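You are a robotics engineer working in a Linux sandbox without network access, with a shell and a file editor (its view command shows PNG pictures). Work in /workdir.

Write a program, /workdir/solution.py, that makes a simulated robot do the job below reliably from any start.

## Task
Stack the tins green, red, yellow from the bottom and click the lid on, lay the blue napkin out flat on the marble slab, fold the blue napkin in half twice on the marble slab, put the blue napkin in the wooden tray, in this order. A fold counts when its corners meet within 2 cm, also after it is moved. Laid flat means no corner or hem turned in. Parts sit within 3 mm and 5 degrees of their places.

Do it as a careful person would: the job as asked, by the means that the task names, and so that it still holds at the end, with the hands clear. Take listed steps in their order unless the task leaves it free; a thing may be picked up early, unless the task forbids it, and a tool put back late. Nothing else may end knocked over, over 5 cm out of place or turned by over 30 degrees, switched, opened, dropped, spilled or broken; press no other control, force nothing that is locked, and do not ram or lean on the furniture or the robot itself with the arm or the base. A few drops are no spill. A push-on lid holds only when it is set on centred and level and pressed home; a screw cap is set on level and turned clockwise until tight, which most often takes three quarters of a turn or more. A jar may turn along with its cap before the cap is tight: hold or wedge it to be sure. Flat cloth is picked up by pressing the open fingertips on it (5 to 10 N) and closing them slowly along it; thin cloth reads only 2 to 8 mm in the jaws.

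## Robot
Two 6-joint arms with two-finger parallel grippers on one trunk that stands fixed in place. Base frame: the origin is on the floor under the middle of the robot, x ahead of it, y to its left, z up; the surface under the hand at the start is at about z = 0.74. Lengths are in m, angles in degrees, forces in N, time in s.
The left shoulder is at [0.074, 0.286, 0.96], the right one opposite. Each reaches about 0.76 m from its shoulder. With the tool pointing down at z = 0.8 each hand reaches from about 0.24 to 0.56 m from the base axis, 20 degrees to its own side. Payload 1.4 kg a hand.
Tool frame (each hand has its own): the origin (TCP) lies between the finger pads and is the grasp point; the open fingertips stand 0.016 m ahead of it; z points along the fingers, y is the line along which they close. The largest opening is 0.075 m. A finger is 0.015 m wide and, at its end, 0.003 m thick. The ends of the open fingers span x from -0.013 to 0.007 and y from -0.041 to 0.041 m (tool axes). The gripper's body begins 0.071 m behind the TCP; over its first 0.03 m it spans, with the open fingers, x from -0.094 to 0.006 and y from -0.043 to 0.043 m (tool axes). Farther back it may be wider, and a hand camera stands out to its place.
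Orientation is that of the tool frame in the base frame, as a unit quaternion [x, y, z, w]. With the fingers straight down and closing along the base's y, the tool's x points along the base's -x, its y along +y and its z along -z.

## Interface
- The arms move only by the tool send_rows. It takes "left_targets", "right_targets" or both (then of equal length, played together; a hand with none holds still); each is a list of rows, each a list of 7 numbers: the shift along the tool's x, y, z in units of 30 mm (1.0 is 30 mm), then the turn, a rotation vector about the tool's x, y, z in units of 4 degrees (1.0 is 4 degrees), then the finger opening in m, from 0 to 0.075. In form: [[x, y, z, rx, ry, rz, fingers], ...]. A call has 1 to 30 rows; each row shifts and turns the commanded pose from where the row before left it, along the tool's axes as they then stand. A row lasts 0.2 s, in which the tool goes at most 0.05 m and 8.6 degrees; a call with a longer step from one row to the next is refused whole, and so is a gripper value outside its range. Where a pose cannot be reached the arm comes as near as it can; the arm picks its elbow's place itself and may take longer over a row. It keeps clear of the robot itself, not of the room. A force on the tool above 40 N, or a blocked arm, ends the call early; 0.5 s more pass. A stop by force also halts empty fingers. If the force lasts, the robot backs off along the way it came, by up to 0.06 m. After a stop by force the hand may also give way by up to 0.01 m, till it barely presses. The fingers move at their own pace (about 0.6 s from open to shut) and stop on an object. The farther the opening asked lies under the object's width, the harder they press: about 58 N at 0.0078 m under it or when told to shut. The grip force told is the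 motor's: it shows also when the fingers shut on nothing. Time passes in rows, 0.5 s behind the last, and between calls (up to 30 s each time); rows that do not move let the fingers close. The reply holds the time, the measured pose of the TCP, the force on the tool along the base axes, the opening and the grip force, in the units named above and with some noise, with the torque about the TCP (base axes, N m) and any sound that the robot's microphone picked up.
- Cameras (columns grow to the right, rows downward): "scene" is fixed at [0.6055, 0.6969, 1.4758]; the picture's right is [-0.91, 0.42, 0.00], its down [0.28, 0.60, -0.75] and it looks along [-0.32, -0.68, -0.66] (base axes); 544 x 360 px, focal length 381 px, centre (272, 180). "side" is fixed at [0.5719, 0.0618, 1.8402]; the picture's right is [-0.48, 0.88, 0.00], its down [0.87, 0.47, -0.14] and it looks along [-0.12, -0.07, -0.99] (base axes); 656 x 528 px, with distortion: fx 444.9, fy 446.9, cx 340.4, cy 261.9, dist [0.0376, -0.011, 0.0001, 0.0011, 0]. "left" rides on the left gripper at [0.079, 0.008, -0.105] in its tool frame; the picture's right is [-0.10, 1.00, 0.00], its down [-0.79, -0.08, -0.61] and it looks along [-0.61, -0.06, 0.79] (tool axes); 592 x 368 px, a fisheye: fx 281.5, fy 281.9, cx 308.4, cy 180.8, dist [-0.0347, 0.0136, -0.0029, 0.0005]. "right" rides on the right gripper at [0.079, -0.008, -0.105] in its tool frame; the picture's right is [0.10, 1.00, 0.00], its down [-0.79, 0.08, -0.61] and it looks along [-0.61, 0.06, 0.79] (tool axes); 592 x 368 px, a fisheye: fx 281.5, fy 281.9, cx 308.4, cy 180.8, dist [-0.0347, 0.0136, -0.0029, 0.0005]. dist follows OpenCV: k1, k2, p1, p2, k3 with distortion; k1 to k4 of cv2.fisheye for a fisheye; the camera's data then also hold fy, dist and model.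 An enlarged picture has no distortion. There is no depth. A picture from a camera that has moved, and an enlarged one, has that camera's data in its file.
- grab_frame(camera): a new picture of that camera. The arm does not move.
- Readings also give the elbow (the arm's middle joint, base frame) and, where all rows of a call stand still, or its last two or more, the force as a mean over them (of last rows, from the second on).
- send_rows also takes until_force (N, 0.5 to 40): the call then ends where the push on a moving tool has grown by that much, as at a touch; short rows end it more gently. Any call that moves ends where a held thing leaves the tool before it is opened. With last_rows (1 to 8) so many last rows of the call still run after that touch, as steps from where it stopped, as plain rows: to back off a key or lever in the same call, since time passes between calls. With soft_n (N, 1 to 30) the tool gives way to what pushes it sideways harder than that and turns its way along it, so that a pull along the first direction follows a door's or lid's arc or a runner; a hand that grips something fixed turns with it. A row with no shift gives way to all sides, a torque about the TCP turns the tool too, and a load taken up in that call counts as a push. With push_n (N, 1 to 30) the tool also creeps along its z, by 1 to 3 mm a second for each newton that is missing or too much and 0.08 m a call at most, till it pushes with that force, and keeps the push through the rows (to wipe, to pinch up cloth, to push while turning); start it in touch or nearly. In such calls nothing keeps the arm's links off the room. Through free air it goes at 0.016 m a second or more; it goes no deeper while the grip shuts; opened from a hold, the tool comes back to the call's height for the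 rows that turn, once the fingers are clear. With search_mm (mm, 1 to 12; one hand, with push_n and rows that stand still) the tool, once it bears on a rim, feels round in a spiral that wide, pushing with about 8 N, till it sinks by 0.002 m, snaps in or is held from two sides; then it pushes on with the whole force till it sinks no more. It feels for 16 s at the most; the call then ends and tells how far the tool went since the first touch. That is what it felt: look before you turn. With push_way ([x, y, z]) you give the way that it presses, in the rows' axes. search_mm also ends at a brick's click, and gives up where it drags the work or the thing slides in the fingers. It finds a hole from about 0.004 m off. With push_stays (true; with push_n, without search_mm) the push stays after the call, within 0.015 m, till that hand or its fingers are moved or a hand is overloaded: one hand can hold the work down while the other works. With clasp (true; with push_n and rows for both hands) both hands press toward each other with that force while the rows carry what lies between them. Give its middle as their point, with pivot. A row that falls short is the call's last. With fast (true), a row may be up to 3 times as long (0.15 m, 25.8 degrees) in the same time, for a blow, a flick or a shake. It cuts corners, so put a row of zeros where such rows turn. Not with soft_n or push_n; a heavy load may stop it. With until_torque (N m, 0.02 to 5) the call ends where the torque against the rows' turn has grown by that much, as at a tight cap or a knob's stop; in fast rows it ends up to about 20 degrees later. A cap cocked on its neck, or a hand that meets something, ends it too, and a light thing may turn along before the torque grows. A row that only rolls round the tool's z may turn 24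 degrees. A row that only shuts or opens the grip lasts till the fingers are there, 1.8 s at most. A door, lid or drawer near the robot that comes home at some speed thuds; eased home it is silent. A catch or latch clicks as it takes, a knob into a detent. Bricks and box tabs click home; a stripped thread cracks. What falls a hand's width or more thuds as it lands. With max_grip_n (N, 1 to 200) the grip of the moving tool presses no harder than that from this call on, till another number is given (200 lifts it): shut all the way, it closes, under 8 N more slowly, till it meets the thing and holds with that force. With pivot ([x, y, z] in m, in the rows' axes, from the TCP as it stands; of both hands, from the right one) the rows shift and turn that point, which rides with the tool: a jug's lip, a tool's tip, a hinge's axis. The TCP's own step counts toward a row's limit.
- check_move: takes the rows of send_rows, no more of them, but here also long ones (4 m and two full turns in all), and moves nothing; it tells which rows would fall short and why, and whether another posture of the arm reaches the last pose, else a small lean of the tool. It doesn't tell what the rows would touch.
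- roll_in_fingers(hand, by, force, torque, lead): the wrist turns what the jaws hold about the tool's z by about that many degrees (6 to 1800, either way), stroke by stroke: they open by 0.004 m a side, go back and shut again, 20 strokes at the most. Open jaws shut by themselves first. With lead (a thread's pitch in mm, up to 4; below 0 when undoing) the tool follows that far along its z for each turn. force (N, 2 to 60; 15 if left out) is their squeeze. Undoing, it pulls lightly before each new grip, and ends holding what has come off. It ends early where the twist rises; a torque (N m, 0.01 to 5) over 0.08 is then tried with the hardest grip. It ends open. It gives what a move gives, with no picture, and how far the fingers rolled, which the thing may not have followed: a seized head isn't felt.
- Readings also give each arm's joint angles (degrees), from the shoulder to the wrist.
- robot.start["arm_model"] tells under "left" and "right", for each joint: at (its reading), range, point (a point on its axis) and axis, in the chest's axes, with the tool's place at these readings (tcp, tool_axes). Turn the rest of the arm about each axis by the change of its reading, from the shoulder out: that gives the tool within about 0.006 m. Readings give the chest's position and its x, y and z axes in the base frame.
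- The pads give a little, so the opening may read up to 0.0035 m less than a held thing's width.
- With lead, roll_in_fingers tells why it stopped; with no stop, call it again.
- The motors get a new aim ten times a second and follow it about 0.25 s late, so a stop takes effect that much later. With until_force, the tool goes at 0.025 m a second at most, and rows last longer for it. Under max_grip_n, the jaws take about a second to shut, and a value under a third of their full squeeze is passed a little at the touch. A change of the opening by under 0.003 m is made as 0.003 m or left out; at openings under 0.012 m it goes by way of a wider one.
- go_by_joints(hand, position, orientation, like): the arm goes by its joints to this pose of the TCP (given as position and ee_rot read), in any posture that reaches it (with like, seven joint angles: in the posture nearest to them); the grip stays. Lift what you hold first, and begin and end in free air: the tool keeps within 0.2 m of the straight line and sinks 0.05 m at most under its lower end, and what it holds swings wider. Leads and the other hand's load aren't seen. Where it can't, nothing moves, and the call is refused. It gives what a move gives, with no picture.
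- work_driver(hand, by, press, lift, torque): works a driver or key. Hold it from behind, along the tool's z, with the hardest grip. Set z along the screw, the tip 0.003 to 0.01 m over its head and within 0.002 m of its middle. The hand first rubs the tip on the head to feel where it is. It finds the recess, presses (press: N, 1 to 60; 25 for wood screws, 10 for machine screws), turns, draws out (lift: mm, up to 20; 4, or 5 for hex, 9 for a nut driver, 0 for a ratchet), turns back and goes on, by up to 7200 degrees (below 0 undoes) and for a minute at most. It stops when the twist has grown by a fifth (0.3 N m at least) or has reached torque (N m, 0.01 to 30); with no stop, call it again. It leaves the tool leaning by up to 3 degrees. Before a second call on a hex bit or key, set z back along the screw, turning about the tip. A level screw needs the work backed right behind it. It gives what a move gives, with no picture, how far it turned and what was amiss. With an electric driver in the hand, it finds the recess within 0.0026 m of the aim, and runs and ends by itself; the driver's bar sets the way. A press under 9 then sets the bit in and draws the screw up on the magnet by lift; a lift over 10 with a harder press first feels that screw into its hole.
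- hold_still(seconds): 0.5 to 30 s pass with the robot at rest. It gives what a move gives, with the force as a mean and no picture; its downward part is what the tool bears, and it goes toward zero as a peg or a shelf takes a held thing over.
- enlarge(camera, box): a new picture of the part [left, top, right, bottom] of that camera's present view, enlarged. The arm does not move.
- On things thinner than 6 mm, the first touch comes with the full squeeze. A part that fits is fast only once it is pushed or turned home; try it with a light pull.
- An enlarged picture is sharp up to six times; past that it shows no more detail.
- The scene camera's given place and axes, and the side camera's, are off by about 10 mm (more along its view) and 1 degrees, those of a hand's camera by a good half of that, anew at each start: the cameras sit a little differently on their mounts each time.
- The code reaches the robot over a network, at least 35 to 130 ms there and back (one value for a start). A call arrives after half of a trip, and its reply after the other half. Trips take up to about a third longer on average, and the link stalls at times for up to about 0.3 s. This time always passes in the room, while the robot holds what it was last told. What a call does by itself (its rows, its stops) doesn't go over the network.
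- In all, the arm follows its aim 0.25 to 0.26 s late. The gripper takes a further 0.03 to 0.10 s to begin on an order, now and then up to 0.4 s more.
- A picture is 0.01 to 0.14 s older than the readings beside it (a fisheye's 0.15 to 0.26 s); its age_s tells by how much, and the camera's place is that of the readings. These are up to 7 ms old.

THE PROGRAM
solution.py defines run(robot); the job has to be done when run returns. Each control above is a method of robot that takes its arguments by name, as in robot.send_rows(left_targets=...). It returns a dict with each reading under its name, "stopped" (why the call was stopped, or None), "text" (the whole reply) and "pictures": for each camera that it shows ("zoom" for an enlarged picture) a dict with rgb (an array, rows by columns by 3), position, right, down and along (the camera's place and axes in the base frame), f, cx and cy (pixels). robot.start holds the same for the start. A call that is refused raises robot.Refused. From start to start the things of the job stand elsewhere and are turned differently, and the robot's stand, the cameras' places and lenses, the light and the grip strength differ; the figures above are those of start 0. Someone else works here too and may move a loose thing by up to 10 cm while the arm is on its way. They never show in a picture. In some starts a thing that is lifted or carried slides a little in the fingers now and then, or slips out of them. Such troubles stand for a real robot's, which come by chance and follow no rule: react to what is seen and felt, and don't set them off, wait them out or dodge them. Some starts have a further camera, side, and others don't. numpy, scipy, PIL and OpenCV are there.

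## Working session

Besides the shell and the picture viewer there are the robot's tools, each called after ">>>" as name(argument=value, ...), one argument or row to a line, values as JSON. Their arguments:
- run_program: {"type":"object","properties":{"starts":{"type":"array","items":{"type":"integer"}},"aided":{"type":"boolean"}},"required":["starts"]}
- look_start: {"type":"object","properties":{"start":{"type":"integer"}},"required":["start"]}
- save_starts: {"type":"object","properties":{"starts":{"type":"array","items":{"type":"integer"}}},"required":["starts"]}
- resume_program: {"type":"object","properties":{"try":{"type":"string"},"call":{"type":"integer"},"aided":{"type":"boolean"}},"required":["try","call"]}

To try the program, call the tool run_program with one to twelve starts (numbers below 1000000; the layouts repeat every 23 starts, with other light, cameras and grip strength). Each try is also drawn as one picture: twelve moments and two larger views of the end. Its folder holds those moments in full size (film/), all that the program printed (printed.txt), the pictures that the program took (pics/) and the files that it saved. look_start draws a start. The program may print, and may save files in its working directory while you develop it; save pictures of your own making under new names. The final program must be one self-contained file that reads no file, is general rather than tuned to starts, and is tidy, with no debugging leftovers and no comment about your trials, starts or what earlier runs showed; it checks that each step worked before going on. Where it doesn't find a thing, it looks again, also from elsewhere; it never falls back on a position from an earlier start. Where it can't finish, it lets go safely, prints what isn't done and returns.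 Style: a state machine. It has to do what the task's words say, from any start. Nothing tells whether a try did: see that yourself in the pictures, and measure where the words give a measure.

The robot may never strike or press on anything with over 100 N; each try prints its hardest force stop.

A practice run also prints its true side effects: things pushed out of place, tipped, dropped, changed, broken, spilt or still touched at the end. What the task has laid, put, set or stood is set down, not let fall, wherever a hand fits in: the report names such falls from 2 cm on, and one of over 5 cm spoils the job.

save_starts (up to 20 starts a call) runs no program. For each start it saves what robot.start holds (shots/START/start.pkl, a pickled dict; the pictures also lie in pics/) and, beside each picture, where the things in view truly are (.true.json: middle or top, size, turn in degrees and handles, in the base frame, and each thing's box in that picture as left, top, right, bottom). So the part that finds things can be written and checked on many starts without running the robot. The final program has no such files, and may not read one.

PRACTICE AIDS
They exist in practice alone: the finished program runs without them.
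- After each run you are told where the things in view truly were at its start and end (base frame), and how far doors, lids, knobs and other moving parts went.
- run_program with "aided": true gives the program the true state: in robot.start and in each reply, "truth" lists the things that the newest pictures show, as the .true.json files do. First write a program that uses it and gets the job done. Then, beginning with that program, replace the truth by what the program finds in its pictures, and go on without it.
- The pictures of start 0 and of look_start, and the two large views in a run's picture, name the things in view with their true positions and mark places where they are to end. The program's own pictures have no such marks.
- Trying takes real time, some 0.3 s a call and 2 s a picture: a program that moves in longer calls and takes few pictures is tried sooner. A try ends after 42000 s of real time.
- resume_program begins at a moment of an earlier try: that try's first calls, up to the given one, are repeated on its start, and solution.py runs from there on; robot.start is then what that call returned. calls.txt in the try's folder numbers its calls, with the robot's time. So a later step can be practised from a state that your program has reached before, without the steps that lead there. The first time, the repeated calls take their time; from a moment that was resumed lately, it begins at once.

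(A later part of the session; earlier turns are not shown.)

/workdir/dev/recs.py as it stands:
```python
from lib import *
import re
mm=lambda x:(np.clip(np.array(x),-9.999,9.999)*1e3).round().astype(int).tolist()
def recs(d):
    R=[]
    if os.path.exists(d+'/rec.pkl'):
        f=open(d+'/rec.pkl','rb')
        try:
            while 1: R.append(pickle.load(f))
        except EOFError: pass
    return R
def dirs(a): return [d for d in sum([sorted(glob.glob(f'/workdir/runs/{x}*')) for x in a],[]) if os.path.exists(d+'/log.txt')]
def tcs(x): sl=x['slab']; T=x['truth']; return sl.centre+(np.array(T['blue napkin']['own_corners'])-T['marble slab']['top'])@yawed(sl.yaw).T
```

```bash
cd /workdir && sed -n 175,447p src/e_napkin.py
```

```text
    def draw_out(self, peel):
        """Lets the napkin hang from the right hand and drags it out to the right, so that a corner trails."""
        rig, arm, slab = self.rig, self.rig.right, self.rig.slab.centre
        start = np.array([self.bench[0] + 0.06, min(slab[1] + 0.13, 0.19), slab[2] + 0.42])
        end = rig.on_surface(start - min(0.52, start[1] + 0.43) * LEFT) + 0.03 * UP
        rig.rest(rig.left)
        self.take_corner(arm, peel)
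        self.hands.carry({arm: [arm.tip + 0.15 * UP, at_height((arm.tip + start) / 2, start[2] - 0.01), *drape(start, end)]})
        self.observe(end + 0.31 * LEFT, 0.15)

    def stretch(self):
        """Takes a hem well up from the trailing corner with the left hand and lays the napkin away, folded askew."""
        rig, cloth = self.rig, self.cloth
        spokes = norm(cloth.outline - cloth.outline[norm(cloth.outline - rig.right.tip).argmax()])
        self.take_hem(rig.left, 25 * np.abs(spokes - 0.13) - 1.5 * cloth.hemness, 1.0)
        span = norm(rig.left.tip - rig.right.tip) + 0.02
        sides = {rig.left: span / 2 * LEFT, rig.right: -span / 2 * LEFT}
        end = within_reach(self.bench + 0.28 * AHEAD + 0.04 * UP, sides, 0.7)
        way = drape(self.bench + 0.27 * UP, end)
        self.hands.carry({arm: [arm.tip + 0.12 * UP, *way + side] for arm, side in sides.items()})
        self.hands.release(sides)
        self.observe(end + [-0.1, 0.04, 0], 0.23)

    def put_down(self):
        """Lowers whatever the hands still hold onto the bench and lets go."""
        hands = self.hands
        hands.holders = [arm for arm in hands.holders if hands.holds_cloth(arm)]
        if hands.holders:
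            try:
                middle = np.mean([arm.tip for arm in hands.holders], axis=0)
                if middle[2] > self.bench[2] + 0.07:
                    for arm in set(self.rig.arms) - set(hands.holders):
                        self.rig.rest(arm)
                    hands.carry({arm: [arm.tip - middle + self.bench + [0.12, 0, 0.04]] for arm in hands.holders})
            finally:
                hands.release(hands.holders)

    # ------------------------------------------------------------ laying flat

    def take_near_hem(self, goal):
        """Pinches the near hem with both hands; returns their offsets from its middle once it runs across, and the twist to that."""
        rig = self.rig
        right, left = self.cloth.near_hem()
        along = unit(level(left - right))
        inward, twist = np.cross(along, UP), np.pi / 2 - bearing(along)
        plans = []
        for insets in itertools.product((0.038, 0.052, 0.066), repeat=2):
            bites = {rig.left: Bite(left - insets[0] * along, inward), rig.right: Bite(right + insets[1] * along, inward)}
            sides = {arm: (bite.edge - (left + right) / 2) @ along * LEFT for arm, bite in bites.items()}
            for arm, side in sides.items():
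                bites[arm].later = self.hands.overturn(arm, goal + side, twist)
            plans.append((self.hands.plan_pinches(bites)[1] + 20 * sum(insets), bites, sides))
        _, bites, sides = min(plans, key=lambda plan: plan[0])
        self.hands.pinch(bites)
        return sides, twist

    def lay_flat(self):
        """Lets the napkin hang by its near hem beyond the slab and draws it out towards the robot."""
        slab = self.rig.slab.centre
        end = slab - (NAPKIN_SIDE / 2 - 0.03) * AHEAD + 0.028 * UP
        taut = min((NAPKIN_SIDE + 0.015) / norm(np.subtract(*self.cloth.near_hem())), 1.1)
        sides, twist = self.take_near_hem(end)
        top = within_reach(slab + 0.26 * AHEAD + 0.31 * UP, sides, 0.74)
        way = np.array([top, *drape(top - 0.05 * UP, end + 0.03 * AHEAD), end])
        self.hands.carry({arm: [arm.tip + 0.14 * UP, *way + taut * side] for arm, side in sides.items()}, twist, 0.9, 0.04)
        self.hands.release(sides)
        self.observe(slab, 0.23)

    def skew_to(self, square):
        """The least twist that sets the napkin's sides along those of a square."""
        near_right, far_right, far_left, near_left = self.cloth.corners
        return wrap(square.yaw - bearing(far_right + far_left - near_right - near_left), np.pi / 2)

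    def slide_to(self, place, twist):
        middle = self.cloth.corners.mean(0)
        self.hands.slide(middle, place, twist, bearing(place - middle), np.array([0.02, 0, 0.05, -0.05]) * self.cloth.share)
        self.spine = yawed(twist) @ self.spine
        self.observe(place, norm(self.cloth.corners - middle).max() + 0.015)
        self.spine = legs_of(self.folded)[0, 1]

    def worst_flaw(self):
        """Where the napkin falls shortest of its square: that spot of the outline, the side's outward direction, and by how much."""
        cloth = self.cloth
        sides = np.roll(cloth.box, -1, 0) - cloth.box
        border = cloth.box[:, None] + np.linspace(0.02, 0.98, 25)[:, None] * sides[:, None]
        gaps = cloth.gaps(border.reshape(-1, 3)).reshape(4, -1) + np.maximum(0.305 - np.roll(norm(sides), 1), 0)[:, None]
        side = self.rig.random.normal((gaps.max(1) + 2 * gaps.mean(1)) * [1, 1, 0.75, 1], 0.002).argmax()
        spot = cloth.outline[norm(cloth.outline - border[side, gaps[side].argmax()]).argmin()]
        return spot, unit(np.cross(sides[side], UP)), gaps[side].max()

    def scrape(self):
        """Slides the worst side off a free edge of the slab and back, so that the edge turns out what is tucked under."""
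        slab, (_, side, gap) = self.rig.slab, self.worst_flaw()
        outward = max(slab.outward([0, 2, 3]), key=lambda way: way @ (side + 0.3 * AHEAD))
        twist = wrap(bearing(outward) - bearing(side))
        beyond = slab.centre + min(0.065 + max(1.7 * gap, 0.04), 0.17) * outward - 0.025 * abs(twist) * LEFT
        self.hands.slide(self.cloth.corners.mean(0), beyond, twist, bearing(side), [0, 0.05, -0.05, 0.1, -0.1])
        self.hands.slide(beyond, slab.centre, 0.0, bearing(slab.centre - beyond), [0.1, 0.05, 0, -0.05, -0.1])
        self.observe(slab.centre, 0.23)

    def sweep(self):
        """Brushes outward over the worst flaw, to turn out what lies folded on top."""
        spot, _, gap = self.worst_flaw()
        inward = unit(self.cloth.inward[norm(self.cloth.outline - spot) < 0.015].sum(0))
        self.hands.sweep(self.rig.nearer(spot), spot + min(gap + 0.025, 0.055) * inward, -inward)
        self.observe(self.cloth.centre, 0.23)

    def slack_line(self):
        """The right and left corner of a hem that lies in waves, or else of a diagonal that is shorter than the other, if any."""
        rig, corners = self.rig, self.cloth.corners
        spans = cdist(corners, corners)
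        lacks = {(0, 3): NAPKIN_SIDE - spans[0, 3], (1, 2): NAPKIN_SIDE - spans[1, 2],
                 (0, 2): spans[1, 3] - spans[0, 2], (1, 3): spans[0, 2] - spans[1, 3]}
        return next(((right, left) for (right, left), lack in lacks.items()
                     if lack > 0.006 and rig.slab.beyond(corners[[right, left]]).max() < 0.005
                     and max(rig.right.distance(corners[right]), rig.left.distance(corners[left])) < 0.68), None)

    def smooth(self):
        """Pulls the slack line taut."""
        cloth, (right, left) = self.cloth, self.slack_line()
        spots = {arm: cloth.tip(i) + 0.013 * legs_of(cloth.corners)[i].sum(0) for arm, i in zip(self.rig.arms, (left, right))}
        diagonals = norm(cloth.corners[2:] - cloth.corners[:2])
        growth = np.ptp(diagonals) / 2 + 0.008 if left - right == 2 else 1.032 * NAPKIN_SIDE - norm(cloth.tip(left) - cloth.tip(right))
        self.hands.pull_apart(spots, growth)
        self.observe(cloth.centre, 0.23)

    # ------------------------------------------------------------ folding

    def take_middle_line(self, along, later):
        """Pinches up both ends of the middle line. Like the pale hem, it is the edge of a stripe, by which the hands find it."""
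        rig, cloth, across = self.rig, self.cloth, np.cross(along, UP)
        beside = (np.sign(cloth.hem_tint(-across) - cloth.hem_tint(across)) * STRIPE_WIDTH / 2 - 0.0025) * across
        inward = {rig.left: -along, rig.right: along}
        ends = cloth.outline[np.abs((cloth.outline - cloth.corners.mean(0)) @ across) < 0.015]
        spots = {arm: np.median(ends[(ends - cloth.centre) @ way < 0], 0) + 0.014 * way for arm, way in inward.items()}

        def shift(views, arm, point):
            return nearest_stripe(views, point + beside + 0.007 * inward[arm], across)

        bites = {arm: Bite.astride(spot + shift(cloth.views, arm, spot), across, 0.028) for arm, spot in spots.items()}
        for arm, bite in bites.items():
            bite.later, bite.tilt = later[arm], 0.3
        for force in (9, 12, 14):
            self.hands.touch(bites, force, lambda arm: shift([rig.snapshot(arm, ring(arm.tip, 0.05))], arm, arm.tip))
            bites = self.hands.gather(bites)
            if not bites:
                return
        raise Setback("the middle line did not come up in a clean ridge")

    def mismatch(self, index, pale_hems):
        """How far the top layer's corner lies from a corner of the folded napkin."""
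        self.look_closer(self.rig.nearer(self.folded[index]), self.folded[index])
        return self.cloth.mismatch(self.folded[index], legs_of(self.folded)[index], pale_hems)

    def fold_once(self):
        """Lifts the napkin by its middle line and lays the hanging halves out together; returns by how much their corners miss."""
        rig, hands, corners = self.rig, self.hands, self.cloth.corners
        self.pale_hems = self.cloth.pale_hems()
        middle, along = corners.mean(0), unit(corners[2:].sum(0) - corners[:2].sum(0))
        sides = {rig.left: 0.144 * LEFT, rig.right: -0.144 * LEFT}
        top, twist = self.lane + [0.19, 0, 0.16], np.pi / 2 - bearing(along)
        rise = np.array([at_height(0.6 * middle + 0.4 * top, top[2] - 0.01), top])
        descent = np.r_[drape(top - [0.07, 0, 0.028], self.lane + [-0.055, 0, 0.015], 0.85), [self.lane + [-0.06, 0, 0.013]]]
        self.take_middle_line(along, {arm: hands.stiff_carry(arm, descent[-1:] + side, yawed(twist)) for arm, side in sides.items()})
        hands.carry({arm: [arm.tip + 0.05 * UP, *rise + side] for arm, side in sides.items()}, twist)
        rig.wait(1.0)
        hands.carry({arm: descent[:5] + side for arm, side in sides.items()})
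        hands.carry({arm: descent[5:] + side for arm, side in sides.items()}, 0.0, 0.6)
        hands.release(sides)
        self.spine = -AHEAD
        self.observe(self.lane, 0.2)
        return max(self.mismatch(index, self.pale_hems[index + 1, ::-1]) for index in (0, 1))

    @property
    def folded(self):
        """The folded napkin's corners on the slab's level, anticlockwise, ending with those of its last fold."""
        corners = at_height(self.cloth.corners, self.rig.slab.centre[2])
        return np.roll(corners, -np.argmax(unit(np.roll(corners, -1, 0) - corners) @ np.cross(self.spine, UP)), 0)

    def overhangs(self):
        """Whether the doubled napkin's near corners stick out from the slab enough for a grip, and too little to droop."""
        near, far = self.folded[:2]
        return 0.015 < self.rig.slab.beyond(near) < 0.0225 and abs(bearing(far - near) - 0.5) < 0.2

    def slide_out(self):
        """Turns the doubled napkin askew, and slides it till its near corners overhang the slab's right edge."""
        slab, corners = self.rig.slab, self.folded
        twist = slab.yaw + np.radians(30) - bearing(corners[1] - corners[0])
        overhang = -0.02 if abs(twist) > 0.25 else 0.021 if slab.beyond(corners[0]) < 0.019 else 0.017
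        goal = slab.centre + np.array([max(0.36 - slab.centre[0], -0.1), slab.side / 2 + overhang]) @ slab.outward([0, 3])
        self.slide_to(goal - yawed(twist) @ (corners[0] - corners.mean(0)), twist)
        self.look_closer(self.rig.right, self.folded[0])

    def see_lower_corner(self, guess):
        """Looks from the left hand, past the lifted end, at the far end; returns its right corner and that corner's legs.

        Waves in the right hem mislead so low a view, so the corner is measured off from the crease.
        """
        middle = guess + [0.06, 0.08, 0]
        cloth = Cloth(self.ground(middle, 0.14), [self.rig.look(self.rig.left, disc(middle, 0.2))])
        front = cloth.outline[:, 0] > cloth.outline[:, 0].max() - 0.04
        crease_end = max(cloth.outline[front], key=lambda point: point @ (AHEAD + LEFT))
        start, end = fit_line(cloth.outline[front & (cloth.inward[:, 0] < -0.8)], crease_end - 0.12 * LEFT, crease_end, 0.04)
        legs = unit([np.cross(UP, end - start), end - start])
        back, leftward = legs @ (cloth.outline - start).T
        return start + (leftward[back < 0.035].max(initial=0.08) - 0.145) * legs[1], legs

    def review_lower_corner(self, corner, legs):
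        """Measures that corner anew from the right hand, which sees it once it has come close."""
        view = self.rig.look(self.rig.right, disc(corner, 0.12))
        return Cloth(self.ground(corner + 0.04 * legs[1], 0.09), [view], 18).outermost(corner, legs)

    def fold_twice(self):
        """Turns the near end over onto the far one, held at its corners and at its crease; returns by how much the corners miss."""
        rig, hands, slab = self.rig, self.hands, self.rig.slab
        near, far, _, crease_end = corners = self.folded
        (onward, leftward), _, _, (crease, _) = legs_of(corners)
        goal = np.r_[max(0.46, slab.centre[0]), slab.centre[1] - 0.125, slab.centre[2]]
        slants = {rig.right: hands.scoop(rig.right, near, legs_of(corners)[0], goal), rig.left: -0.85}
        inward = yawed(slants[rig.left]) @ crease
        hands.pinch({rig.left: Bite(crease_end + 0.021 * (crease - leftward) - 0.03 * inward, inward, 20.0, 0.03,
                                    np.radians((3, 1.5, 4.5)[hands.misses % 3]), hands.overturn(rig.left, goal + 0.14 * LEFT, 1.0))})
        gathered = {rig.left: [-0.007, 0.005], rig.right: [-0.004, -0.005]}
        holds = {arm: level(arm.tip - near) @ np.linalg.pinv([onward, leftward]) + gathered[arm] for arm in rig.arms}

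        def lead(corner, legs, pace, *stations):
            hands.turn_over({arm: corner + hold @ legs for arm, hold in holds.items()}, slants, -legs[0], pace, stations)

        lead(goal, [-AHEAD, LEFT], 0.025, [-0.17, 0.04, 50], [-0.18, 0.09, 60], [-0.18, 0.13, 70], [-0.18, 0.175, 80], [-0.16, 0.155, 86])
        corner, legs = self.see_lower_corner(goal)
        drift = np.r_[np.clip((goal + 0.04 * LEFT - corner) @ legs[0], -0.03, 0.03), 0.008, 0]
        lead(goal + drift, [-AHEAD, LEFT], 0.02, [-0.135, 0.153, 92], [-0.11, 0.137, 100], [-0.088, 0.116, 110], [-0.068, 0.094, 115])
        corner, legs = self.see_lower_corner(goal)
        corner = self.review_lower_corner(corner, legs)
        lead(corner, legs, 0.015, [-0.053, 0.07, 120], [-0.038, 0.047, 120], [-0.023, 0.026, 120], [-0.008, 0.009, 120])
        hands.release([rig.left])
        hands.release([rig.right])
        self.spine = legs[0]
        self.observe(corner + NAPKIN_SIDE / 4 * legs.sum(0), 0.13)
        return self.mismatch(0, self.pale_hems[0])

    # ------------------------------------------------------------ putting away

    @property
    def trayward(self):
        """The direction along the tray's sides that leads from the slab into it."""
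        return max(self.rig.tray.outward(np.arange(4)), key=lambda out: out @ (self.rig.tray.centre - self.rig.slab.centre))

    def line_up(self):
        """Slides the packet to where the slab lies straight before the tray, and turns its last fold that way."""
        slab, tray, corners = self.rig.slab, self.rig.tray, self.folded
        twist = wrap(bearing(self.trayward) - bearing(corners[2:].mean(0) - corners.mean(0)))
        place = tray.centre - (self.trayward @ (tray.centre - slab.centre) - 0.06) * self.trayward
        self.slide_to(slab.centre + np.clip(level(place - slab.centre), -0.11, 0.11), twist)

    def put_away(self):
        """Pinches the packet across its last fold and draws it over the rim, that fold first; returns by how much its corners miss."""
        rig, tray = self.rig, self.rig.tray
        arm, corners, onward = rig.nearer(tray.centre), self.folded, self.trayward
        edge = corners[2:].mean(0)
        spoke = edge - corners.mean(0)
        twist = wrap(bearing(onward) - bearing(spoke))
        end = at_height(tray.centre + (norm(spoke) - 0.008) * onward, rig.table + TRAY_FLOOR + 0.01)
        way = end + np.array([[-0.26, 0.025], [-0.2, 0.045], [-0.14, 0.055], [-0.09, 0.05], [-0.045, 0.035], [0, 0]]) @ [onward, UP]
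        way = way[(way - edge) @ onward >= min((end - edge) @ onward, 0)]
        bite = Bite(edge, -unit(spoke), 20.0, 0.022 + 0.003 * (self.hands.misses % 3), np.radians(6),
                    self.hands.stiff_carry(arm, way, yawed(twist)))
        self.hands.pinch({arm: bite}, 11)
        self.hands.carry({arm: [arm.tip + 0.02 * UP + 0.01 * onward, *way]}, twist, 0.0, 0.015, 100)
        self.hands.release([arm])
        self.spine = onward
        self.observe(tray.centre, 0.16)
        return self.mismatch(0, self.pale_hems[0])
```

```bash
cd /workdir && cat src/b3_napkin.py; cat dev/t_put.py
```

```text
# ---------------------------------------------------------------- seeing the napkin and the tray

def looks_like_tray(rgb):
    red, green, blue = np.moveaxis(rgb, -1, 0)
    return (green - blue < 0.49 * (red - blue)) & (red > 1.25 * blue) & (green > 0.42 * red) & (red > 40)


def find_tray(view, around):
    """The tray's place near a point, on that level, and how well a reddish square fits there."""
    plan = Plan(around, 0.3, 0.002)
    rgb = view.sample(plan.points)
    napkin = morph(blueness(rgb) > 0.16, cv2.MORPH_CLOSE, 8)
    votes = np.where(looks_like_tray(rgb) | napkin, 1.0 - 0.3 * napkin, -1.0 * (looks_like_wood(rgb) | looks_like_marble(rgb)))
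    return best_square(plan, votes * view.shows(plan.points), TRAY_SIDE)


def blueness(rgb):
    return np.log((rgb[..., 2] + 12) / (rgb[..., 0] + 12))


def tints(views, points, unseen=0.0):
    """The blueness at points, each from the first view that shows it."""
    found = np.select([view.shows(points) for view in views], [blueness(view.sample(points)) for view in views], unseen)
    return np.clip(found, -0.18, 0.3).astype(np.float32)


def nearest_stripe(views, point, across):
    """The shift from a point to the middle of the nearest of the stripes that lie side by side along a direction."""
    steps, between_colours = np.arange(-62, 63) / 2000, 0.09
    strip = point + steps[:, None, None] * across + np.linspace(-0.012, 0.012, 25)[:, None] * np.cross(UP, across)
    paleness = between_colours - tints(views, strip, between_colours).mean(1)
    shifts = steps[np.abs(steps) <= CHECK_PITCH / 2]
    stripes = np.maximum(STRIPE_WIDTH - np.abs(wrap(steps - shifts[:, None], CHECK_PITCH)), 0)
    return shifts[np.argmax(stripes @ (paleness * np.hanning(len(steps))))] * across


def find_top_corner(views, corner, legs, pale_hems):
    """The top layer's corner near a corner of the outline, found by the check that begins there, and how well that fits."""
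    steps = np.arange(-7, 68) / 1000
    points = corner + 0.002 * UP + np.dstack(np.meshgrid(steps, steps)) @ legs
    stripes = [(np.arange(0.5, 40) / 1000 + STRIPE_WIDTH * (not pale)) % CHECK_PITCH < STRIPE_WIDTH for pale in pale_hems]
    check = np.outer(2 - stripes[1], 2 - stripes[0]).astype(np.float32)
    fits = cv2.matchTemplate(*(cv2.GaussianBlur(image, (0, 0), 1.5) for image in (tints(views, points), check)), cv2.TM_CCOEFF_NORMED)
    best = np.unravel_index(np.argmax(fits - 5 * norm(points - corner)[:len(fits), :len(fits)]), fits.shape)
    return points[best], fits[best]


def morph(mask, operation, radius):
    kernel = cv2.getStructuringElement(cv2.MORPH_ELLIPSE, (2 * radius + 1, 2 * radius + 1))
    return cv2.morphologyEx(mask.astype(np.uint8), operation, kernel) > 0


def weave_of(blue, mask):
    """The local direction of the check, as complex numbers with four times its bearing."""
    down, across = np.gradient(cv2.GaussianBlur(blue.astype(np.float32), (0, 0), 2))
    weights = np.hypot(down, across) * morph(mask, cv2.MORPH_ERODE, 4)
    angles = 4 * np.arctan2(down, across)
    real, imaginary, total = (cv2.GaussianBlur(weights * part, (0, 0), 14) for part in (np.cos(angles), np.sin(angles), 1))
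    return (real + 1j * imaginary) / (total + 1e-4)


def fit_line(points, start, end, doubt=0.02):
    """Shifts the ends of a stretch sideways, by about doubt at most, onto the line that most of the points follow."""
    along = unit(level(end - start))
    across = np.cross(UP, along)
    shares = (points - start) @ along / norm(level(end - start))
    shifts = consensus(np.c_[1 - shares, shares], (points - start) @ across, np.ones(len(points)), np.full(2, doubt), 0.003)
    return np.array([start, end]) + shifts[:, None] * across


def legs_of(corners):
    """For each corner of a four-sided figure, the directions of its sides: lengthwise, then across."""
    return unit(corners[[[1, 3], [0, 2], [3, 1], [2, 0]]] - corners[:, None])


class Cloth:
    """The napkin's silhouette on a plan with millimetre cells, pieced together from views: its blue, with a pale fringe."""

    def __init__(self, plan, views, fringe=9):
        self.plan, self.views = plan, views
        shown, blue, stripes = np.zeros((3, *plan.points.shape[:2]), bool)
        for view in views:
            rgb, fresh = view.sample(plan.points), view.shows(plan.points) & ~shown
            tint = cv2.GaussianBlur(blueness(rgb), (0, 0), 1)
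            blue |= morph(fresh & (tint > 0.16) & (rgb[..., 2] > rgb[..., 0] + 14), cv2.MORPH_OPEN, 1)
            stripes |= fresh & (tint > -0.115) & (rgb[..., 0] < view.glare)
            shown |= fresh
        stripes = morph(stripes & morph(blue, cv2.MORPH_DILATE, fringe), cv2.MORPH_OPEN, 2)
        labels, _ = ndimage.label(ndimage.binary_fill_holes(morph(blue | stripes, cv2.MORPH_CLOSE, 9)))
        self.mask = mask = (labels > 0) & (labels == np.bincount(labels.ravel(), blue.ravel()).argmax())
        self.share = mask.sum() * (plan.cell / NAPKIN_SIDE) ** 2
        if self.share < 0.03:
            raise Setback("the napkin is not in sight")
        self.centre = plan.points[mask].mean(0)
        self.hidden = plan.points[morph(mask, cv2.MORPH_DILATE, 12) & ~shown][::40]
        columns, rows = cv2.findContours(mask.astype(np.uint8), cv2.RETR_EXTERNAL, cv2.CHAIN_APPROX_NONE)[0][0][::3, 0].T
        weave = weave_of(blue, mask)
        self.evenness = abs(weave[mask].mean())
        border, weave = plan.points[rows, columns], weave[rows, columns]
        inward = unit(np.cross(np.roll(border, -6, 0) - np.roll(border, 6, 0), UP))
        behind, ahead = (unit(level(np.roll(border, steps, 0) - border)) for steps in (12, -12))
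        hemness, *leg_fits = (np.real(weave * np.exp(-4j * bearing(way))) for way in (inward, behind, ahead))
        cornerness = np.maximum(np.min(leg_fits, axis=0), 0) * np.cross(behind, ahead)[:, 2]
        in_view = morph(shown, cv2.MORPH_ERODE, 6)[rows, columns]
        if in_view.sum() < 20:
            raise Setback("the napkin's edge is not in sight")
        self.outline, self.inward, self.hemness, self.cornerness = (part[in_view] for part in (border, inward, hemness, cornerness))

    def near_hem(self):
        """The right and left end of the longest straight hem that faces the robot."""
        facing = (self.inward[:, 0] > 0.6) & (self.hemness > 0.2)
        if facing.sum() >= 20:
            points = self.outline[facing]
            start, end = fit_line(points, *(np.median(points, 0) + [[0, -0.15, 0], [0, 0.15, 0]]), 0.08)
            along = unit(end - start)
            places, offsets = np.array([along, np.cross(along, UP)]) @ (self.outline - start).T
            hem = places[facing & (np.abs(offsets) < 0.012) & (np.abs(self.inward @ along) < 0.4)]
            if len(hem) >= 20:
                places = places[(np.abs(offsets) < 0.015) & (places > hem.min() - 0.025) & (places < hem.max() + 0.025)]
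                return start + np.array([[places.min()], [places.max()]]) * along
        return np.array([self.centre, self.centre])

    def box(self):
        """The corners of the smallest rectangle round the outline: near right, far right, far left, near left."""
        box = self.plan.place(cv2.boxPoints(cv2.minAreaRect(self.plan.cells(self.outline).astype(np.float32))))
        return at_height(box[np.argsort(bearing(box - box.mean(0)))], self.centre[2])

    def corners(self):
        """The corners of the best four-sided figure, in the same order."""
        lines = []
        for start, end in zip(self.box, np.roll(self.box, -1, 0)):
            inward = np.cross(UP, unit(end - start))
            points = self.outline[(self.inward @ inward > 0.8) & ((self.outline - start) @ inward < 0.05)]
            lines.append(np.cross(*at_height(fit_line(points, start, end), 1.0)))
        crossings = np.cross(np.roll(lines, 1, 0), lines)
        crossings = at_height(crossings / crossings[:, 2:], self.centre[2])
        return np.array([self.sharpen(*corner) for corner in zip(crossings, legs_of(crossings))])

    def sharpen(self, corner, legs):
        """Moves a corner to where the stretches of the outline next to it would meet."""
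        for _ in range(2):
            places = ((self.outline - corner) @ np.linalg.pinv(legs)).T
            beside = (np.abs(places) < 0.015) & (np.abs(places[::-1] - 0.025) < 0.011)
            corner = corner + (np.array([np.median(np.r_[off[near], 0]) for off, near in zip(places, beside)]) + 0.0007) @ legs
        return corner

    def outermost(self, corner, legs):
        """Moves a corner till its legs just take in all layers that lie there."""
        for reach in (0.07, 0.04):
            places = np.r_[(self.outline - corner) @ np.linalg.pinv(legs), [[0, 0]]]
            corner = corner + (np.percentile(places[places.max(1) < reach], 4, axis=0) + 0.001) @ legs
        return corner

    def tip(self, index):
        """The point of the outline that sticks out most at a corner."""
        return self.outline[np.argmin(self.outline @ legs_of(self.corners)[index].sum(0))]

    def hem_tint(self, inward):
        return np.median(tints(self.views, self.outline[self.inward @ inward > 0.9] + STRIPE_WIDTH / 2 * inward))

    def pale_hems(self):
        """For each corner and each of its legs, whether the check begins with a stripe that way."""
        return np.array([[self.hem_tint(leg) < self.hem_tint(-leg) for leg in legs] for legs in legs_of(self.corners)])

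    def mismatch(self, corner, legs, pale_hems):
        """How far apart the layers seem to end at a corner of the outline; a top corner that is not flat counts as farther off."""
        corner = self.outermost(corner, legs)
        top, fit = find_top_corner(self.views, corner, legs, pale_hems)
        return max(norm(level(top - corner)), self.gaps(corner[None])[0] - 0.002) + 0.07 * max(0.95 - fit, 0)

    def gaps(self, points):
        """How far points lie from the outline."""
        return cdist(points[:, :2], self.outline[:, :2]).min(1)

    def has_sharp_corners(self):
        """Whether no tip is turned in; the one where the pale hems cross looks like marble, and so may seem blunt."""
        palest = np.argmin([sum(map(self.hem_tint, legs)) for legs in legs_of(self.corners)])
        return np.delete(self.gaps(self.corners), palest).max() < 0.0058
from recs import *
for d in dirs(sys.argv[1:]):
    R=recs(d); o=None; L=open(d+'/log.txt').read().splitlines()
    for i,r in enumerate(R):
        if r['tag']=='before fold_once': o=cdist(r['est'],r['true']).argmin(1)
        if r['tag']=='after fold_twice': f2=r
        if r['tag']=='after put_away' and o is not None:
            b=[x for x in R[:i] if x['tag']=='before put_away'][-1]; p=[x for x in R[:i] if x['tag']=='pinched'][-1]
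            dr=[l for l in L if l.startswith(f"[{p['n']} ") and 'drawn' in l]
            var=[l.split()[-1] for l in L if l.startswith(f"[{b['n']} ") and 'variant' in l]
            y=lambda x:x['true'][o][:,1]
            print(d.split('start')[1],r['n'],var,'before',mm(y(b)-y(b)[1]),'after',mm(y(r)-y(r)[1]),'change',mm(y(r)-y(r)[1]-y(b)+y(b)[1]),dr and dr[0].split('drawn')[1][:75])
```

```bash
cd /workdir/dev && python3 t_put.py 226 225 224 2>&1 | cut -c1-200 | tail -50; cat clothhooks.py | cut -c1-260 | head -60
```

```text
138 1026 [] before [5, 0, 2, 1] after [13, 0, 1, 0] change [8, 0, -1, -1]  [('left', 2.0, [7, -9, 4], 'yaw 5 z [ 0.31 -0.06 -0.95]')]
139 683 [] before [12, 0, -2, -8] after [24, 0, -2, -7] change [12, 0, 0, 1]  [('left', 1.6, [-1, -13, 0], 'yaw 1 z [-0.01 -0.1  -1.  ]')]
139 1266 [] before [0, 0, 1, -5] after [-2, 0, 3, -8] change [-2, 0, 2, -3]  [('left', 4.1, [-2, -11, 0], 'yaw 5 z [ 0.  -0.1 -1. ]')]
140 830 [] before [9, 0, -1, -1] after [15, 0, -2, -1] change [6, 0, -1, 0]  [('left', 2.4, [2, -13, 0], 'yaw 5 z [-0.  -0.1 -1. ]')]
142 654 [] before [6, 0, 12, 13] after [15, 0, 6, 7] change [9, 0, -6, -6]  [('left', 7.0, [5, -12, 3], 'yaw 3 z [ 0.21 -0.09 -0.97]')]
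142 1121 [] before [7, 0, 8, 7] after [11, 0, 3, 1] change [4, 0, -5, -6]  [('left', 2.7, [3, -16, 4], 'yaw -4 z [ 0.19 -0.12 -0.97]')]
143 889 [] before [8, 0, 23, 20] after [20, 0, 23, 21] change [12, 0, 0, 1]  [('left', 2.1, [4, -17, 1], 'yaw 8 z [ 0.2  -0.09 -0.98]')]
146 966 [] before [13, 0, 5, 12] after [21, 0, 3, 9] change [8, 0, -2, -3]  [('left', 7.5, [2, -13, 3], 'yaw -4 z [ 0.49 -0.14 -0.86]')]
147 1514 [] before [25, 0, 24, 15] after [51, 0, 22, 14] change [26, 0, -2, -1]  [('left', 1.3, [-2, -10, 2], 'yaw 4 z [-0.   -0.09 -1.  ]')]
149 1068 [] before [181, 0, 22, 14] after [187, 0, 24, 19] change [6, 0, 2, 5]  [('left', 4.1, [7, -9, 3], 'yaw 5 z [ 0.22 -0.07 -0.97]')]
154 1397 [] before [14, 0, 11, 8] after [20, 0, 6, 3] change [6, 0, -5, -5]  [('left', 7.9, [1, -9, 0], 'yaw 2 z [ 0.28 -0.08 -0.96]')]
155 1050 [] before [-2, 0, -3, 6] after [-2, 0, -4, 1] change [0, 0, -1, -5]  [('left', 4.6, [1, -9, 3], 'yaw 7 z [ 0.48 -0.04 -0.87]')]
158 701 [] before [9, 0, 9, 5] after [26, 0, 7, 2] change [17, 0, -2, -3]  [('left', 8.0, [3, -9, 3], 'yaw 4 z [ 0.2  -0.08 -0.98]')]
158 1499 [] before [6, 0, -41, -48] after [14, 0, -51, -56] change [8, 0, -10, -8]  [('left', 4.0, [0, -8, 0], 'yaw 4 z [ 0.28 -0.07 -0.96]')]
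117 871 ['0'] before [7, 0, 4, 1] after [20, 0, 1, -3] change [13, 0, -3, -4]  [('left', 7.9, [1, -17, 2], 'yaw 6 z [ 0.01 -0.14 -0.99]')]
119 1386 ['1'] before [11, 0, 40, 20] after [16, 0, 40, 18] change [5, 0, 0, -2]  [('left', 2.3, [3, -10, 3], 'yaw 1 z [ 0.2  -0.1  -0.97]')]
127 582 ['1'] before [5, 0, 22, 23] after [7, 0, 16, 17] change [2, 0, -6, -6]  [('left', 2.7, [5, -11, 4], 'yaw 3 z [ 0.5  -0.06 -0.87]')]
127 1155 ['1'] before [16, 0, 15, 6] after [19, 0, 10, 0] change [3, 0, -5, -6]  [('left', 4.4, [6, -8, 4], 'yaw 6 z [ 0.51 -0.04 -0.86]')]
129 969 ['0'] before [10, 0, -3, -7] after [28, 0, -5, -8] change [18, 0, -2, -1]  [('left', 1.6, [4, -14, 4], 'yaw 5 z [ 0.49 -0.1  -0.86]')]
133 850 ['1'] before [9, 0, 22, 18] after [20, 0, 24, 20] change [11, 0, 2, 2]  [('left', 1.8, [2, -15, 0], 'yaw 3 z [ 0.01 -0.1  -0.99]')]
135 732 ['1'] before [23, 0, 15, 12] after [37, 0, 12, 2] change [14, 0, -3, -10]  [('left', 4.6, [1, -10, 1], 'yaw 5 z [ 0.29 -0.07 -0.95]')]
101 918 [] before [7, 0, 15, 19] after [11, 0, 11, 14] change [4, 0, -4, -5]  [('left', 2.2, [-1, -15, 1], 'yaw 4 z [ 0.01 -0.13 -0.99]')]
101 1489 [] before [1, 0, 10, 9] after [2, 0, 3, 4] change [1, 0, -7, -5]  [('left', 2.7, [2, -17, 3], 'yaw 4 z [ 0.01 -0.14 -0.99]')]
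102 581 [] before [7, 0, -1, -6] after [14, 0, -1, -7] change [7, 0, 0, -1]  [('left', 3.5, [9, -13, 7], 'yaw 9 z [ 0.59 -0.04 -0.8 ]')]
102 1397 [] before [13, 0, 19, 11] after [13, 0, 19, 13] change [0, 0, 0, 2]  [('left', 3.2, [11, -13, 6], 'yaw 1 z [ 0.42 -0.12 -0.9 ]')]
103 987 [] before [9, 0, -6, 1] after [14, 0, -3, 2] change [5, 0, 3, 1]  [('left', 2.7, [10, -13, 5], 'yaw 5 z [ 0.33 -0.11 -0.94]')]
105 707 [] before [15, 0, 2, 2] after [24, 0, 0, 2] change [9, 0, -2, 0]  [('left', 1.7, [-2, -16, 2], 'yaw 3 z [ 0.08 -0.13 -0.99]')]
108 950 [] before [8, 0, 25, 23] after [10, 0, 18, 17] change [2, 0, -7, -6]  [('left', 2.7, [2, -14, 4], 'yaw 1 z [ 0.29 -0.13 -0.95]')]
108 1557 [] before [6, 0, 19, 15] after [12, 0, 17, 13] change [6, 0, -2, -2]  [('left', 3.4, [1, -15, 3], 'yaw 3 z [ 0.3  -0.12 -0.94]')]
110 746 [] before [2, 0, 13, 18] after [16, 0, 12, 17] change [14, 0, -1, -1]  [('left', 2.2, [0, -17, 4], 'yaw 2 z [ 0.01 -0.14 -0.99]')]
110 1450 [] before [2, 0, 0, 2] after [2, 0, -2, -1] change [0, 0, -2, -3]  [('left', 1.9, [4, -19, 4], 'yaw 4 z [ 0.01 -0.15 -0.99]')]
92 1437 [] before [2, 0, 9, -5] after [2, 0, 10, -5] change [0, 0, 1, 0]  [('left', 2.2, [3, -19, 8], 'yaw -0 z [ 0.2  -0.14 -0.97]')]
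97 1642 [] before [0, 0, 9, 7] after [0, 0, 3, 2] change [0, 0, -6, -5]  [('left', 3.5, [6, -17, 4], 'yaw 7 z [ 0.22 -0.12 -0.97]')]
def quick(robot,run,n,base=0):
    job=restore(robot,run,n); SPY.n=base
    job.__dict__.setdefault('layings',1); job.__dict__.setdefault('draws',0); job.__dict__.setdefault('pulls',0); job.__dict__.setdefault('remedies',0); job.napkin.__dict__.pop('lane',None); job.rig.__dict__.setdefault('tray',getattr(job.napkin,'tray',None)); 
    for a in job.rig.arms: a.read(robot.start); a.aim=a.angles; a.jaw=a.opening if a.opening>0.008 else 0.0; job.rig.relax(a)
    return job
def nap(tag=''):
    t=tru('blue napkin'); c=np.array(t['own_corners']); log('NAP',tag,(c*1e3).round().astype(int).tolist(),'open',t['lies_open'],'top',t['top_z'],'jaws',[round(SPY.last[h+'_opening']*1e3,1) for h in HANDS if h+'_opening' in SPY.last]); return c
def desc(p): return f"yaw {np.degrees(bearing(-(turn_onto(p[:3, 2], -UP) @ p[:3, 0]))):.0f} z {p[:3,2].round(2)}"
def close_up(rig,arm,r=0.06): rig.snapshot(arm,ring(arm.tip,r))
def script(f,*ck):
    global run
    def run(robot):
        job=quick(robot,*ck)
        try: f(job,job.rig,ClothHands(job.rig))
        except Exception: log(traceback.format_exc())
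        log('END')
LASTN={}
def _ci(c,r,plan,views,*a): LASTN['views']=list(views)
_wrap(Cloth,'__init__',_ci)
def _dump():
    os.makedirs('n',exist_ok=True); pickle.dump(LASTN['d'],open(f"n/{LASTN['d']['n']:04d}.pkl",'wb'))
def _obs(n,r,centre,*a):
    c=n.cloth; im=np.zeros(c.plan.points.shape,np.uint8)
    for v in LASTN['views'][::-1]:
        s=v.shows(c.plan.points); im[s]=v.sample(c.plan.points).clip(0,255)[s]
    t=SPY.truth.get('blue napkin'); sl=n.rig.slab; tc=None
    if t: tc=sl.centre+(np.array(t['own_corners'])-SPY.truth['marble slab']['top'])@yawed(sl.yaw).T
    who=[f.name for f in traceback.extract_stack() if f.name not in('g','_obs')][-1]
    LASTN['d']=dict(n=SPY.n,who=who,im=cv2.imencode('.png',im)[1],centre=c.plan.points.mean((0,1)),c=c.centre,outline=c.outline,hem=c.near_hem(),true=tc,open=t and t['lies_open'],bites=[],slab=sl.__dict__); _dump()
    log('  seen',who,len(LASTN['views']),'share',round(c.share,2),'hem',norm(np.diff(c.near_hem(),axis=0)).round(3),'open',t and t['lies_open'])
_wrap(Napkin,'observe',_obs)
_pinch=ClothHands.pinch
def _pn(h,bites,*a):
    if 'd' in LASTN: LASTN['d']['bites']+=[(b.edge,b.inward) for b in bites.values()]; _dump()
    try: _pinch(h,bites,*a)
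    finally: log('  drawn',[(a.name,round(a.opening*1e3,1),mm(a.tip-b.middle),desc(a.pose)) for a,b in bites.items()])
ClothHands.pinch=_pn
_gather=ClothHands.gather
def _gn(h,bites,*a):
    try: return _gather(h,bites,*a)
    finally: log('  drawn',[(a.name,round(a.opening*1e3,1),mm(a.tip-b.middle),desc(a.pose)) for a,b in bites.items()])
ClothHands.gather=_gn
FILM=False
_follow=Rig.follow
def _fo(rig,routes,pace=0.03):
    r=np.array(list(routes.values())[0])
    if FILM and traceback.extract_stack()[-2].name=='carry' and r[:,2,3].max()>1.0:
        j=r[:,2,3].argmax()+1; _follow(rig,{a:q[:j] for a,q in routes.items()},pace)
        fixed('scene',np.mean([a.tip for a in routes],0)-0.16*UP,0.21,'hang'); routes={a:q[j:] for a,q in routes.items()}
    _follow(rig,routes,pace)
Rig.follow=_fo
Cloth.__getstate__=lambda c:{**c.__dict__,'views':[]}
Plan.__getstate__=lambda p:{**p.__dict__,'points':p.points.astype(np.float32)}
def _shape(j,r,*a):
    c=j.napkin.cloth
    try:
        co=c.corners; sides=np.roll(co,-1,0)-co; m=lambda x:(np.array(x)*1e3).round().astype(int).tolist()
        s=['sides',m(norm(sides)),'cg',m(c.gaps(co)),'eg',m(c.gaps((co+np.linspace(0.1,.9,12)[:,None,None]*sides).reshape(-1,3)).max())]
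        if 'blue napkin' in SPY.truth: tc=np.array(tru('blue napkin')['own_corners']); s+=['true',m(norm(np.roll(tc,-1,0)-tc)),m(norm(tc[:2]-tc[2:])),tru('blue napkin')['lies_open']]
        log('  SHAPE',j.state,'->',r,*s)
```

```bash
cd /workdir && sed -n 1,175p src/e_napkin.py; sed -n 1,40p src/a_geometry.py
```

```text
def within_reach(middle, sides, reach):
    """Draws a point between the hands towards the robot till neither hand is farther than reach from its arm's foot."""
    limits = [arm.chain.foot[0] + np.sqrt(reach ** 2 - (middle + side - arm.chain.foot)[1] ** 2) for arm, side in sides.items()]
    return np.r_[min(middle[0], *limits), middle[1:]]


class Napkin:
    """The napkin: how it lies, and how it is spread, folded and put away."""

    def __init__(self, rig):
        self.rig, self.hands = rig, ClothHands(rig)
        self.cloth, self.pale_hems = None, None
        self.spine = -AHEAD

    @property
    def bench(self):
        """The near middle of the place, in reach of both arms, where the napkin is spread."""
        x, y, z = self.rig.slab.centre
        return np.array([max(x - 0.13, 0.29), y - 0.12, z])

    @property
    def mat(self):
        """Where the middle of the flat napkin belongs: wholly on the slab, and as handy for both arms as that allows."""
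        centre = self.rig.slab.centre
        return centre + np.clip(level(0.42 * AHEAD - centre), -0.015, 0.015)

    @property
    def lane(self):
        """Where the middle of the doubled napkin belongs: easy to lay out and to fold again."""
        x, y, z = self.rig.slab.centre
        return np.array([np.clip(0.385, x - 0.09, x + 0.02), y - 0.015, z])

    # ------------------------------------------------------------ looking

    def ground(self, centre, reach):
        """A plan of the surface that cloth would lie on; it bridges the step round the slab."""
        plan, slab = Plan(centre, reach, 0.001), self.rig.slab
        bridge = slab.centre[2] - np.maximum(slab.beyond(plan.points) - 0.02, 0) / 3
        plan.points[..., 2] = np.maximum(self.rig.on_surface(plan.points)[..., 2], bridge)
        return plan

    def observe(self, centre, radius=0.21):
        """Looks with a free hand till all of the napkin has been seen, but for the end that the right hand may hold."""
        rig, holders, views = self.rig, self.hands.holders, []
        arm = rig.left if holders else rig.nearer(centre)
        if not holders:
            rig.rest(rig.other(arm))
        hidden = disc(centre, radius)
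        while len(hidden) > 3 and len(views) < 4:
            views.append(rig.go_look(arm, rig.on_surface(np.r_[hidden, ring(centre, radius)])))
            for top, width in (post for name, post in rig.posts.items() if name == "lid"):
                views[-1].cover(np.r_[ring(top, width + 0.004), ring(rig.on_surface(top), width + 0.004)])
            self.cloth = Cloth(self.ground(centre, 0.3), views)
            centre, hidden = self.cloth.centre, self.cloth.hidden
            if holders:
                hidden = hidden[hidden[:, 1] > self.cloth.outline[:, 1].max() - 0.15]

    def look_closer(self, arm, spot):
        """Renews the picture of the napkin round a spot by a view from straight above."""
        self.rig.rest(self.rig.other(arm))
        self.cloth = Cloth(self.cloth.plan, [self.rig.go_look(arm, disc(spot, 0.1)), *self.cloth.views], 18)

    def search(self):
        """Finds the napkin where it was last seen, or else round the slab."""
        slab = self.rig.slab.centre
        zones = [slab + [0.1, -0.32, 0], slab, self.bench + 0.2 * AHEAD, slab + [0.1, 0.3, 0], slab + [0, -0.55, 0]]
        for zone in zones if self.cloth is None else [self.cloth.centre, *zones]:
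            with contextlib.suppress(Setback):
                return self.observe(zone)
        raise Setback("the napkin is nowhere in sight")

    def locate_tray(self):
        """Finds the tray where it was last seen, or else round the slab."""
        rig = self.rig
        zones = [rig.slab.centre + [x, y, 0] for x, y in ((0.1, 0.32), (0.2, 0.3), (0, 0.36), (0.1, -0.32))]
        for zone in zones if rig.tray is None else [rig.tray.centre, *zones]:
            zone = at_height(zone, rig.table + TRAY_HEIGHT)
            for _ in range(2):
                view = rig.go_look(rig.nearer(zone), disc(zone, 0.19))
                score, tray = find_tray(view, zone)
                if score > 0.55 and view.shows(tray.outline(4)).mean() > 0.8:
                    rig.tray = tray
                    return
                zone = tray.centre if score > 0.3 else zone
        raise Setback("the wooden tray is not in sight")

    def shows_near_hem(self):
        right, left = self.cloth.near_hem()
        return (0.2 if self.cloth.share > 0.52 else 0.26) < norm(left - right) < 0.335 and self.cloth.share > 0.45

    def has_shape(self, depth, width, slack):
        """Whether the napkin is a rectangle of these measures, with no hem or corner in by more than a slack."""
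        corners = self.cloth.corners
        sides = np.roll(corners, -1, 0) - corners
        border = (corners + np.linspace(0, 1, 12)[:, None, None] * sides).reshape(-1, 3)
        lacks = [depth, width] * 2 - norm(sides)
        return lacks.min() > -0.03 and max(lacks.max(), self.cloth.gaps(border).max()) < slack

    def is_nearly_flat(self):
        return self.cloth.share > 0.82 and self.has_shape(NAPKIN_SIDE, NAPKIN_SIDE, 0.085)

    def is_flat(self):
        return self.has_shape(0.307, 0.307, 0.011) and self.cloth.share > 0.995 and self.cloth.has_sharp_corners()

    def is_halved(self):
        return self.cloth.evenness > 0.47 and (self.has_shape(0.154, 0.311, 0.025) or self.has_shape(0.311, 0.154, 0.025))

    def lies_at(self, place):
        return norm(level(self.cloth.centre - place)) < 0.025 and abs(self.skew_to(self.rig.slab)) < 0.12

    def is_on_slab(self):
        return self.rig.slab.beyond(self.cloth.outline).max() < 0.003

    def is_quartered(self):
        return self.cloth.evenness > 0.47 and self.has_shape(0.154, 0.154, 0.025)

    def is_folded(self):
        return self.is_halved() or self.is_quartered()

    def is_in_tray(self):
        return self.rig.tray.beyond(self.cloth.outline).max() < 0

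    # ------------------------------------------------------------ spreading

    def take_hem(self, arm, costs, keenness):
        """Pinches the outline where these costs and those of the pinch are least, and elsewhere while it catches several layers."""
        cloth, hands = self.cloth, self.hands
        costs = costs + 30 * np.maximum(arm.distance(cloth.outline) - 0.6, 0)
        for thickest in (0.0028, 0.0028, np.inf):
            options = [(costs[i], Bite(cloth.outline[i], cloth.inward[i], keenness)) for i in np.argsort(costs)[:80:4]]
            bite = min(options, key=lambda option: option[0] + hands.plan_pinches({arm: option[1]})[1])[1]
            hands.pinch({arm: bite})
            if arm.opening < thickest:
                break
            hands.release([arm])
            costs = costs + 4 * (norm(cloth.outline - bite.edge) < 0.055)

    def take_corner(self, arm, peel=False):
        """Takes a hem beside what looks most like a free corner; to peel, and of a folded napkin, the top layer alone."""
        cloth = self.cloth
        if self.is_folded():
            return self.take_top_layer(arm, self.folded[0], unit(legs_of(self.folded)[0].sum(0)))
        if peel:
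            best = np.argmax(cloth.cornerness - 10 * np.maximum(arm.distance(cloth.outline) - 0.6, 0))
            return self.take_top_layer(arm, cloth.outline[best], cloth.inward[best])
        merits = 3 * cloth.cornerness + 8 * norm(cloth.outline - cloth.centre)
        tips = merits == ndimage.maximum_filter1d(merits, 21, mode="wrap")
        merits = merits[tips] + self.rig.random.normal(0, 0.3, tips.sum())
        costs = (50 * np.abs(cdist(cloth.outline, cloth.outline[tips]) - 0.03) - merits).min(1)
        return self.take_hem(arm, costs - cloth.hemness, 0.7)

    def take_top_layer(self, arm, corner, inward):
        """Takes a ridge near a corner by its crest, higher up each time that a lower layer comes with it."""
        for lift, thickest in (0.009, 0.002), (0.012, 0.002), (0.014, 0.0023), (0.01, 0.0066):
            across = yawed(self.rig.random.choice([-1, 1]) * np.pi / 4) @ inward
            bites = {arm: Bite.astride(corner + self.rig.random.uniform(0.05, 0.062) * inward, across, 0.042, 3.0)}
            self.hands.touch(bites, 6)
            if not self.hands.gather(bites, lift, thickest):
                return
        raise Setback("the top layer did not come up")

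    def is_in_reach(self):
        return self.rig.right.distance(self.folded[0] if self.is_folded() else self.cloth.outline).min() < 0.62

    def fetch(self):
        """Brings the napkin into the right arm's reach."""
        arm = self.rig.left
        self.rig.rest(self.rig.right)
        self.take_corner(arm)
        self.hands.carry({arm: [arm.tip + 0.15 * UP, self.rig.slab.centre + 0.36 * UP, self.bench + [0.08, 0, 0.04]]})
        self.hands.release([arm])

    def draw_out(self, peel):
"""Stacks and closes a tiffin, then spreads a napkin, folds it twice and puts it in the tray.

Everything is measured with the hand cameras. The marble slab serves as the target against
which the arms are calibrated, and as the reference in every later picture.
"""
import collections
import contextlib
import functools
import itertools
from dataclasses import dataclass

import cv2
import numpy as np
from scipy import ndimage
from scipy.optimize import least_squares
from scipy.spatial.distance import cdist
from scipy.spatial.transform import Rotation

HANDS = ("left", "right")
AHEAD, LEFT, UP = np.eye(3)
FINGERS_DOWN = np.diag([-1.0, 1.0, -1.0])

TABLE_HEIGHT = 0.74
SLAB_SIDE, SLAB_THICKNESS = 0.37, 0.01
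MARBLE_TINT = np.array([1.06, 1.0, 0.87])

# A tin is placed by the middle line of its bead, the lid by its outer edge.
RIM_RADIUS, RIM_HEIGHT, BEAD_RADIUS = 0.0428, 0.0445, 0.00175
LID_RADIUS, LID_HEIGHT, KNOB_HEIGHT = 0.045, 0.0065, 0.0215
TIN_PITCH, LID_PITCH = 0.04, 0.002
SCAN_STEP = 0.00025

NAPKIN_SIDE = 0.31
CHECK_PITCH, STRIPE_WIDTH = NAPKIN_SIDE / 10, 0.008
TRAY_SIDE, TRAY_WALL, TRAY_FLOOR, TRAY_HEIGHT = 0.215, 0.005, 0.005, 0.022

JAW_OPEN = 0.075
TIP_AHEAD = 0.016
JOINT_STIFFNESS = np.array([75.0, 75.0, 75.0, 10.0, 10.0, 10.0])
```

```bash
cd /workdir && for d in $(ls runs | awk -F_ '$1>=196' | awk -F_ '!s[$1]++'); do echo $d $(stat -c %y runs/$d | cut -c6-16) $(grep -m1 FROM runs/$d/log.txt | cut -c1-80); done | tail -32; grep -m1 -H "STATE line_up" runs/*/log.txt | grep -v "\[[0-9]\{1,2\} " | sed 's/log.txt:\[//' | awk '{print $2,$1}' | sort -n | head -40 | tr '\n' ';'
```

```text
196_start15 01-04 22:17 [403 582s 0r] FROM ('191_start15', 403, 403)
197_start15 01-04 22:17 [295 396s 0r] FROM ('099_start15', 295, 295)
198_start15 01-04 22:17 [295 396s 0r] FROM ('099_start15', 295, 295)
199_start15 01-04 22:17 [295 396s 0r] FROM ('099_start15', 295, 295)
200_start53 01-04 22:17 [403 656s 0r] FROM ('155_start53', 403, 403)
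201_start53 01-04 22:17 [403 656s 0r] FROM ('155_start53', 403, 403)
202_start53 01-04 22:17 [403 656s 0r] FROM ('155_start53', 403, 403)
203_start53 01-04 22:17 [463 754s 0r] FROM ('201_start53', 437, 463)
204_start53 01-04 22:17 [403 656s 0r] FROM ('155_start53', 403, 403)
205_start53 01-04 22:17 [403 656s 0r] FROM ('155_start53', 403, 403)
206_start53 01-04 22:17 [403 656s 0r] FROM ('155_start53', 403, 403)
207_start53 01-04 22:17 [403 656s 0r] FROM ('155_start53', 403, 403)
208_start53 01-04 22:17 [403 656s 0r] FROM ('155_start53', 403, 403)
209_start15 01-04 22:17 [295 396s 0r] FROM ('099_start15', 295, 295)
210_start53 01-04 22:11 [403 656s 0r] FROM ('155_start53', 403, 403)
211_start53 01-04 22:11 [500 820s 0r] FROM ('210_start53', 500, 500)
212_start53 01-04 22:11 [500 820s 0r] FROM ('210_start53', 500, 500)
213_start15 01-04 22:11 [295 396s 0r] FROM ('099_start15', 295, 295)
214_start15 01-04 22:11 [409 563s 0r] FROM ('213_start15', 379, 409)
215_start15 01-04 22:11 [399 545s 0r] FROM ('213_start15', 379, 399)
216_start15 01-04 22:12 [409 563s 0r] FROM ('213_start15', 379, 409)
217_start53 01-04 22:12 [527 853s 1r] FROM ('212_start53', 525, 525)
218_start53 01-04 22:12 [584 929s 1r] FROM ('217_start53', 582, 582)
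219_start53 01-04 22:12 [669 1050s 1r] FROM ('218_start53', 667, 667)
220_start53 01-04 22:13
221_start65 01-04 22:13
222_start53 01-04 22:13 [527 853s 1r] FROM ('212_start53', 525, 525)
223_start53 01-04 22:13 [644 1016s 1r] FROM ('222_start53', 642, 642)
224_start101 01-04 23:29
225_start117 01-05 01:16
226_start138 01-05 03:07grep: runs/220_start53/log.txt: No such file or directory
grep: runs/221_start65/log.txt: No such file or directory
```

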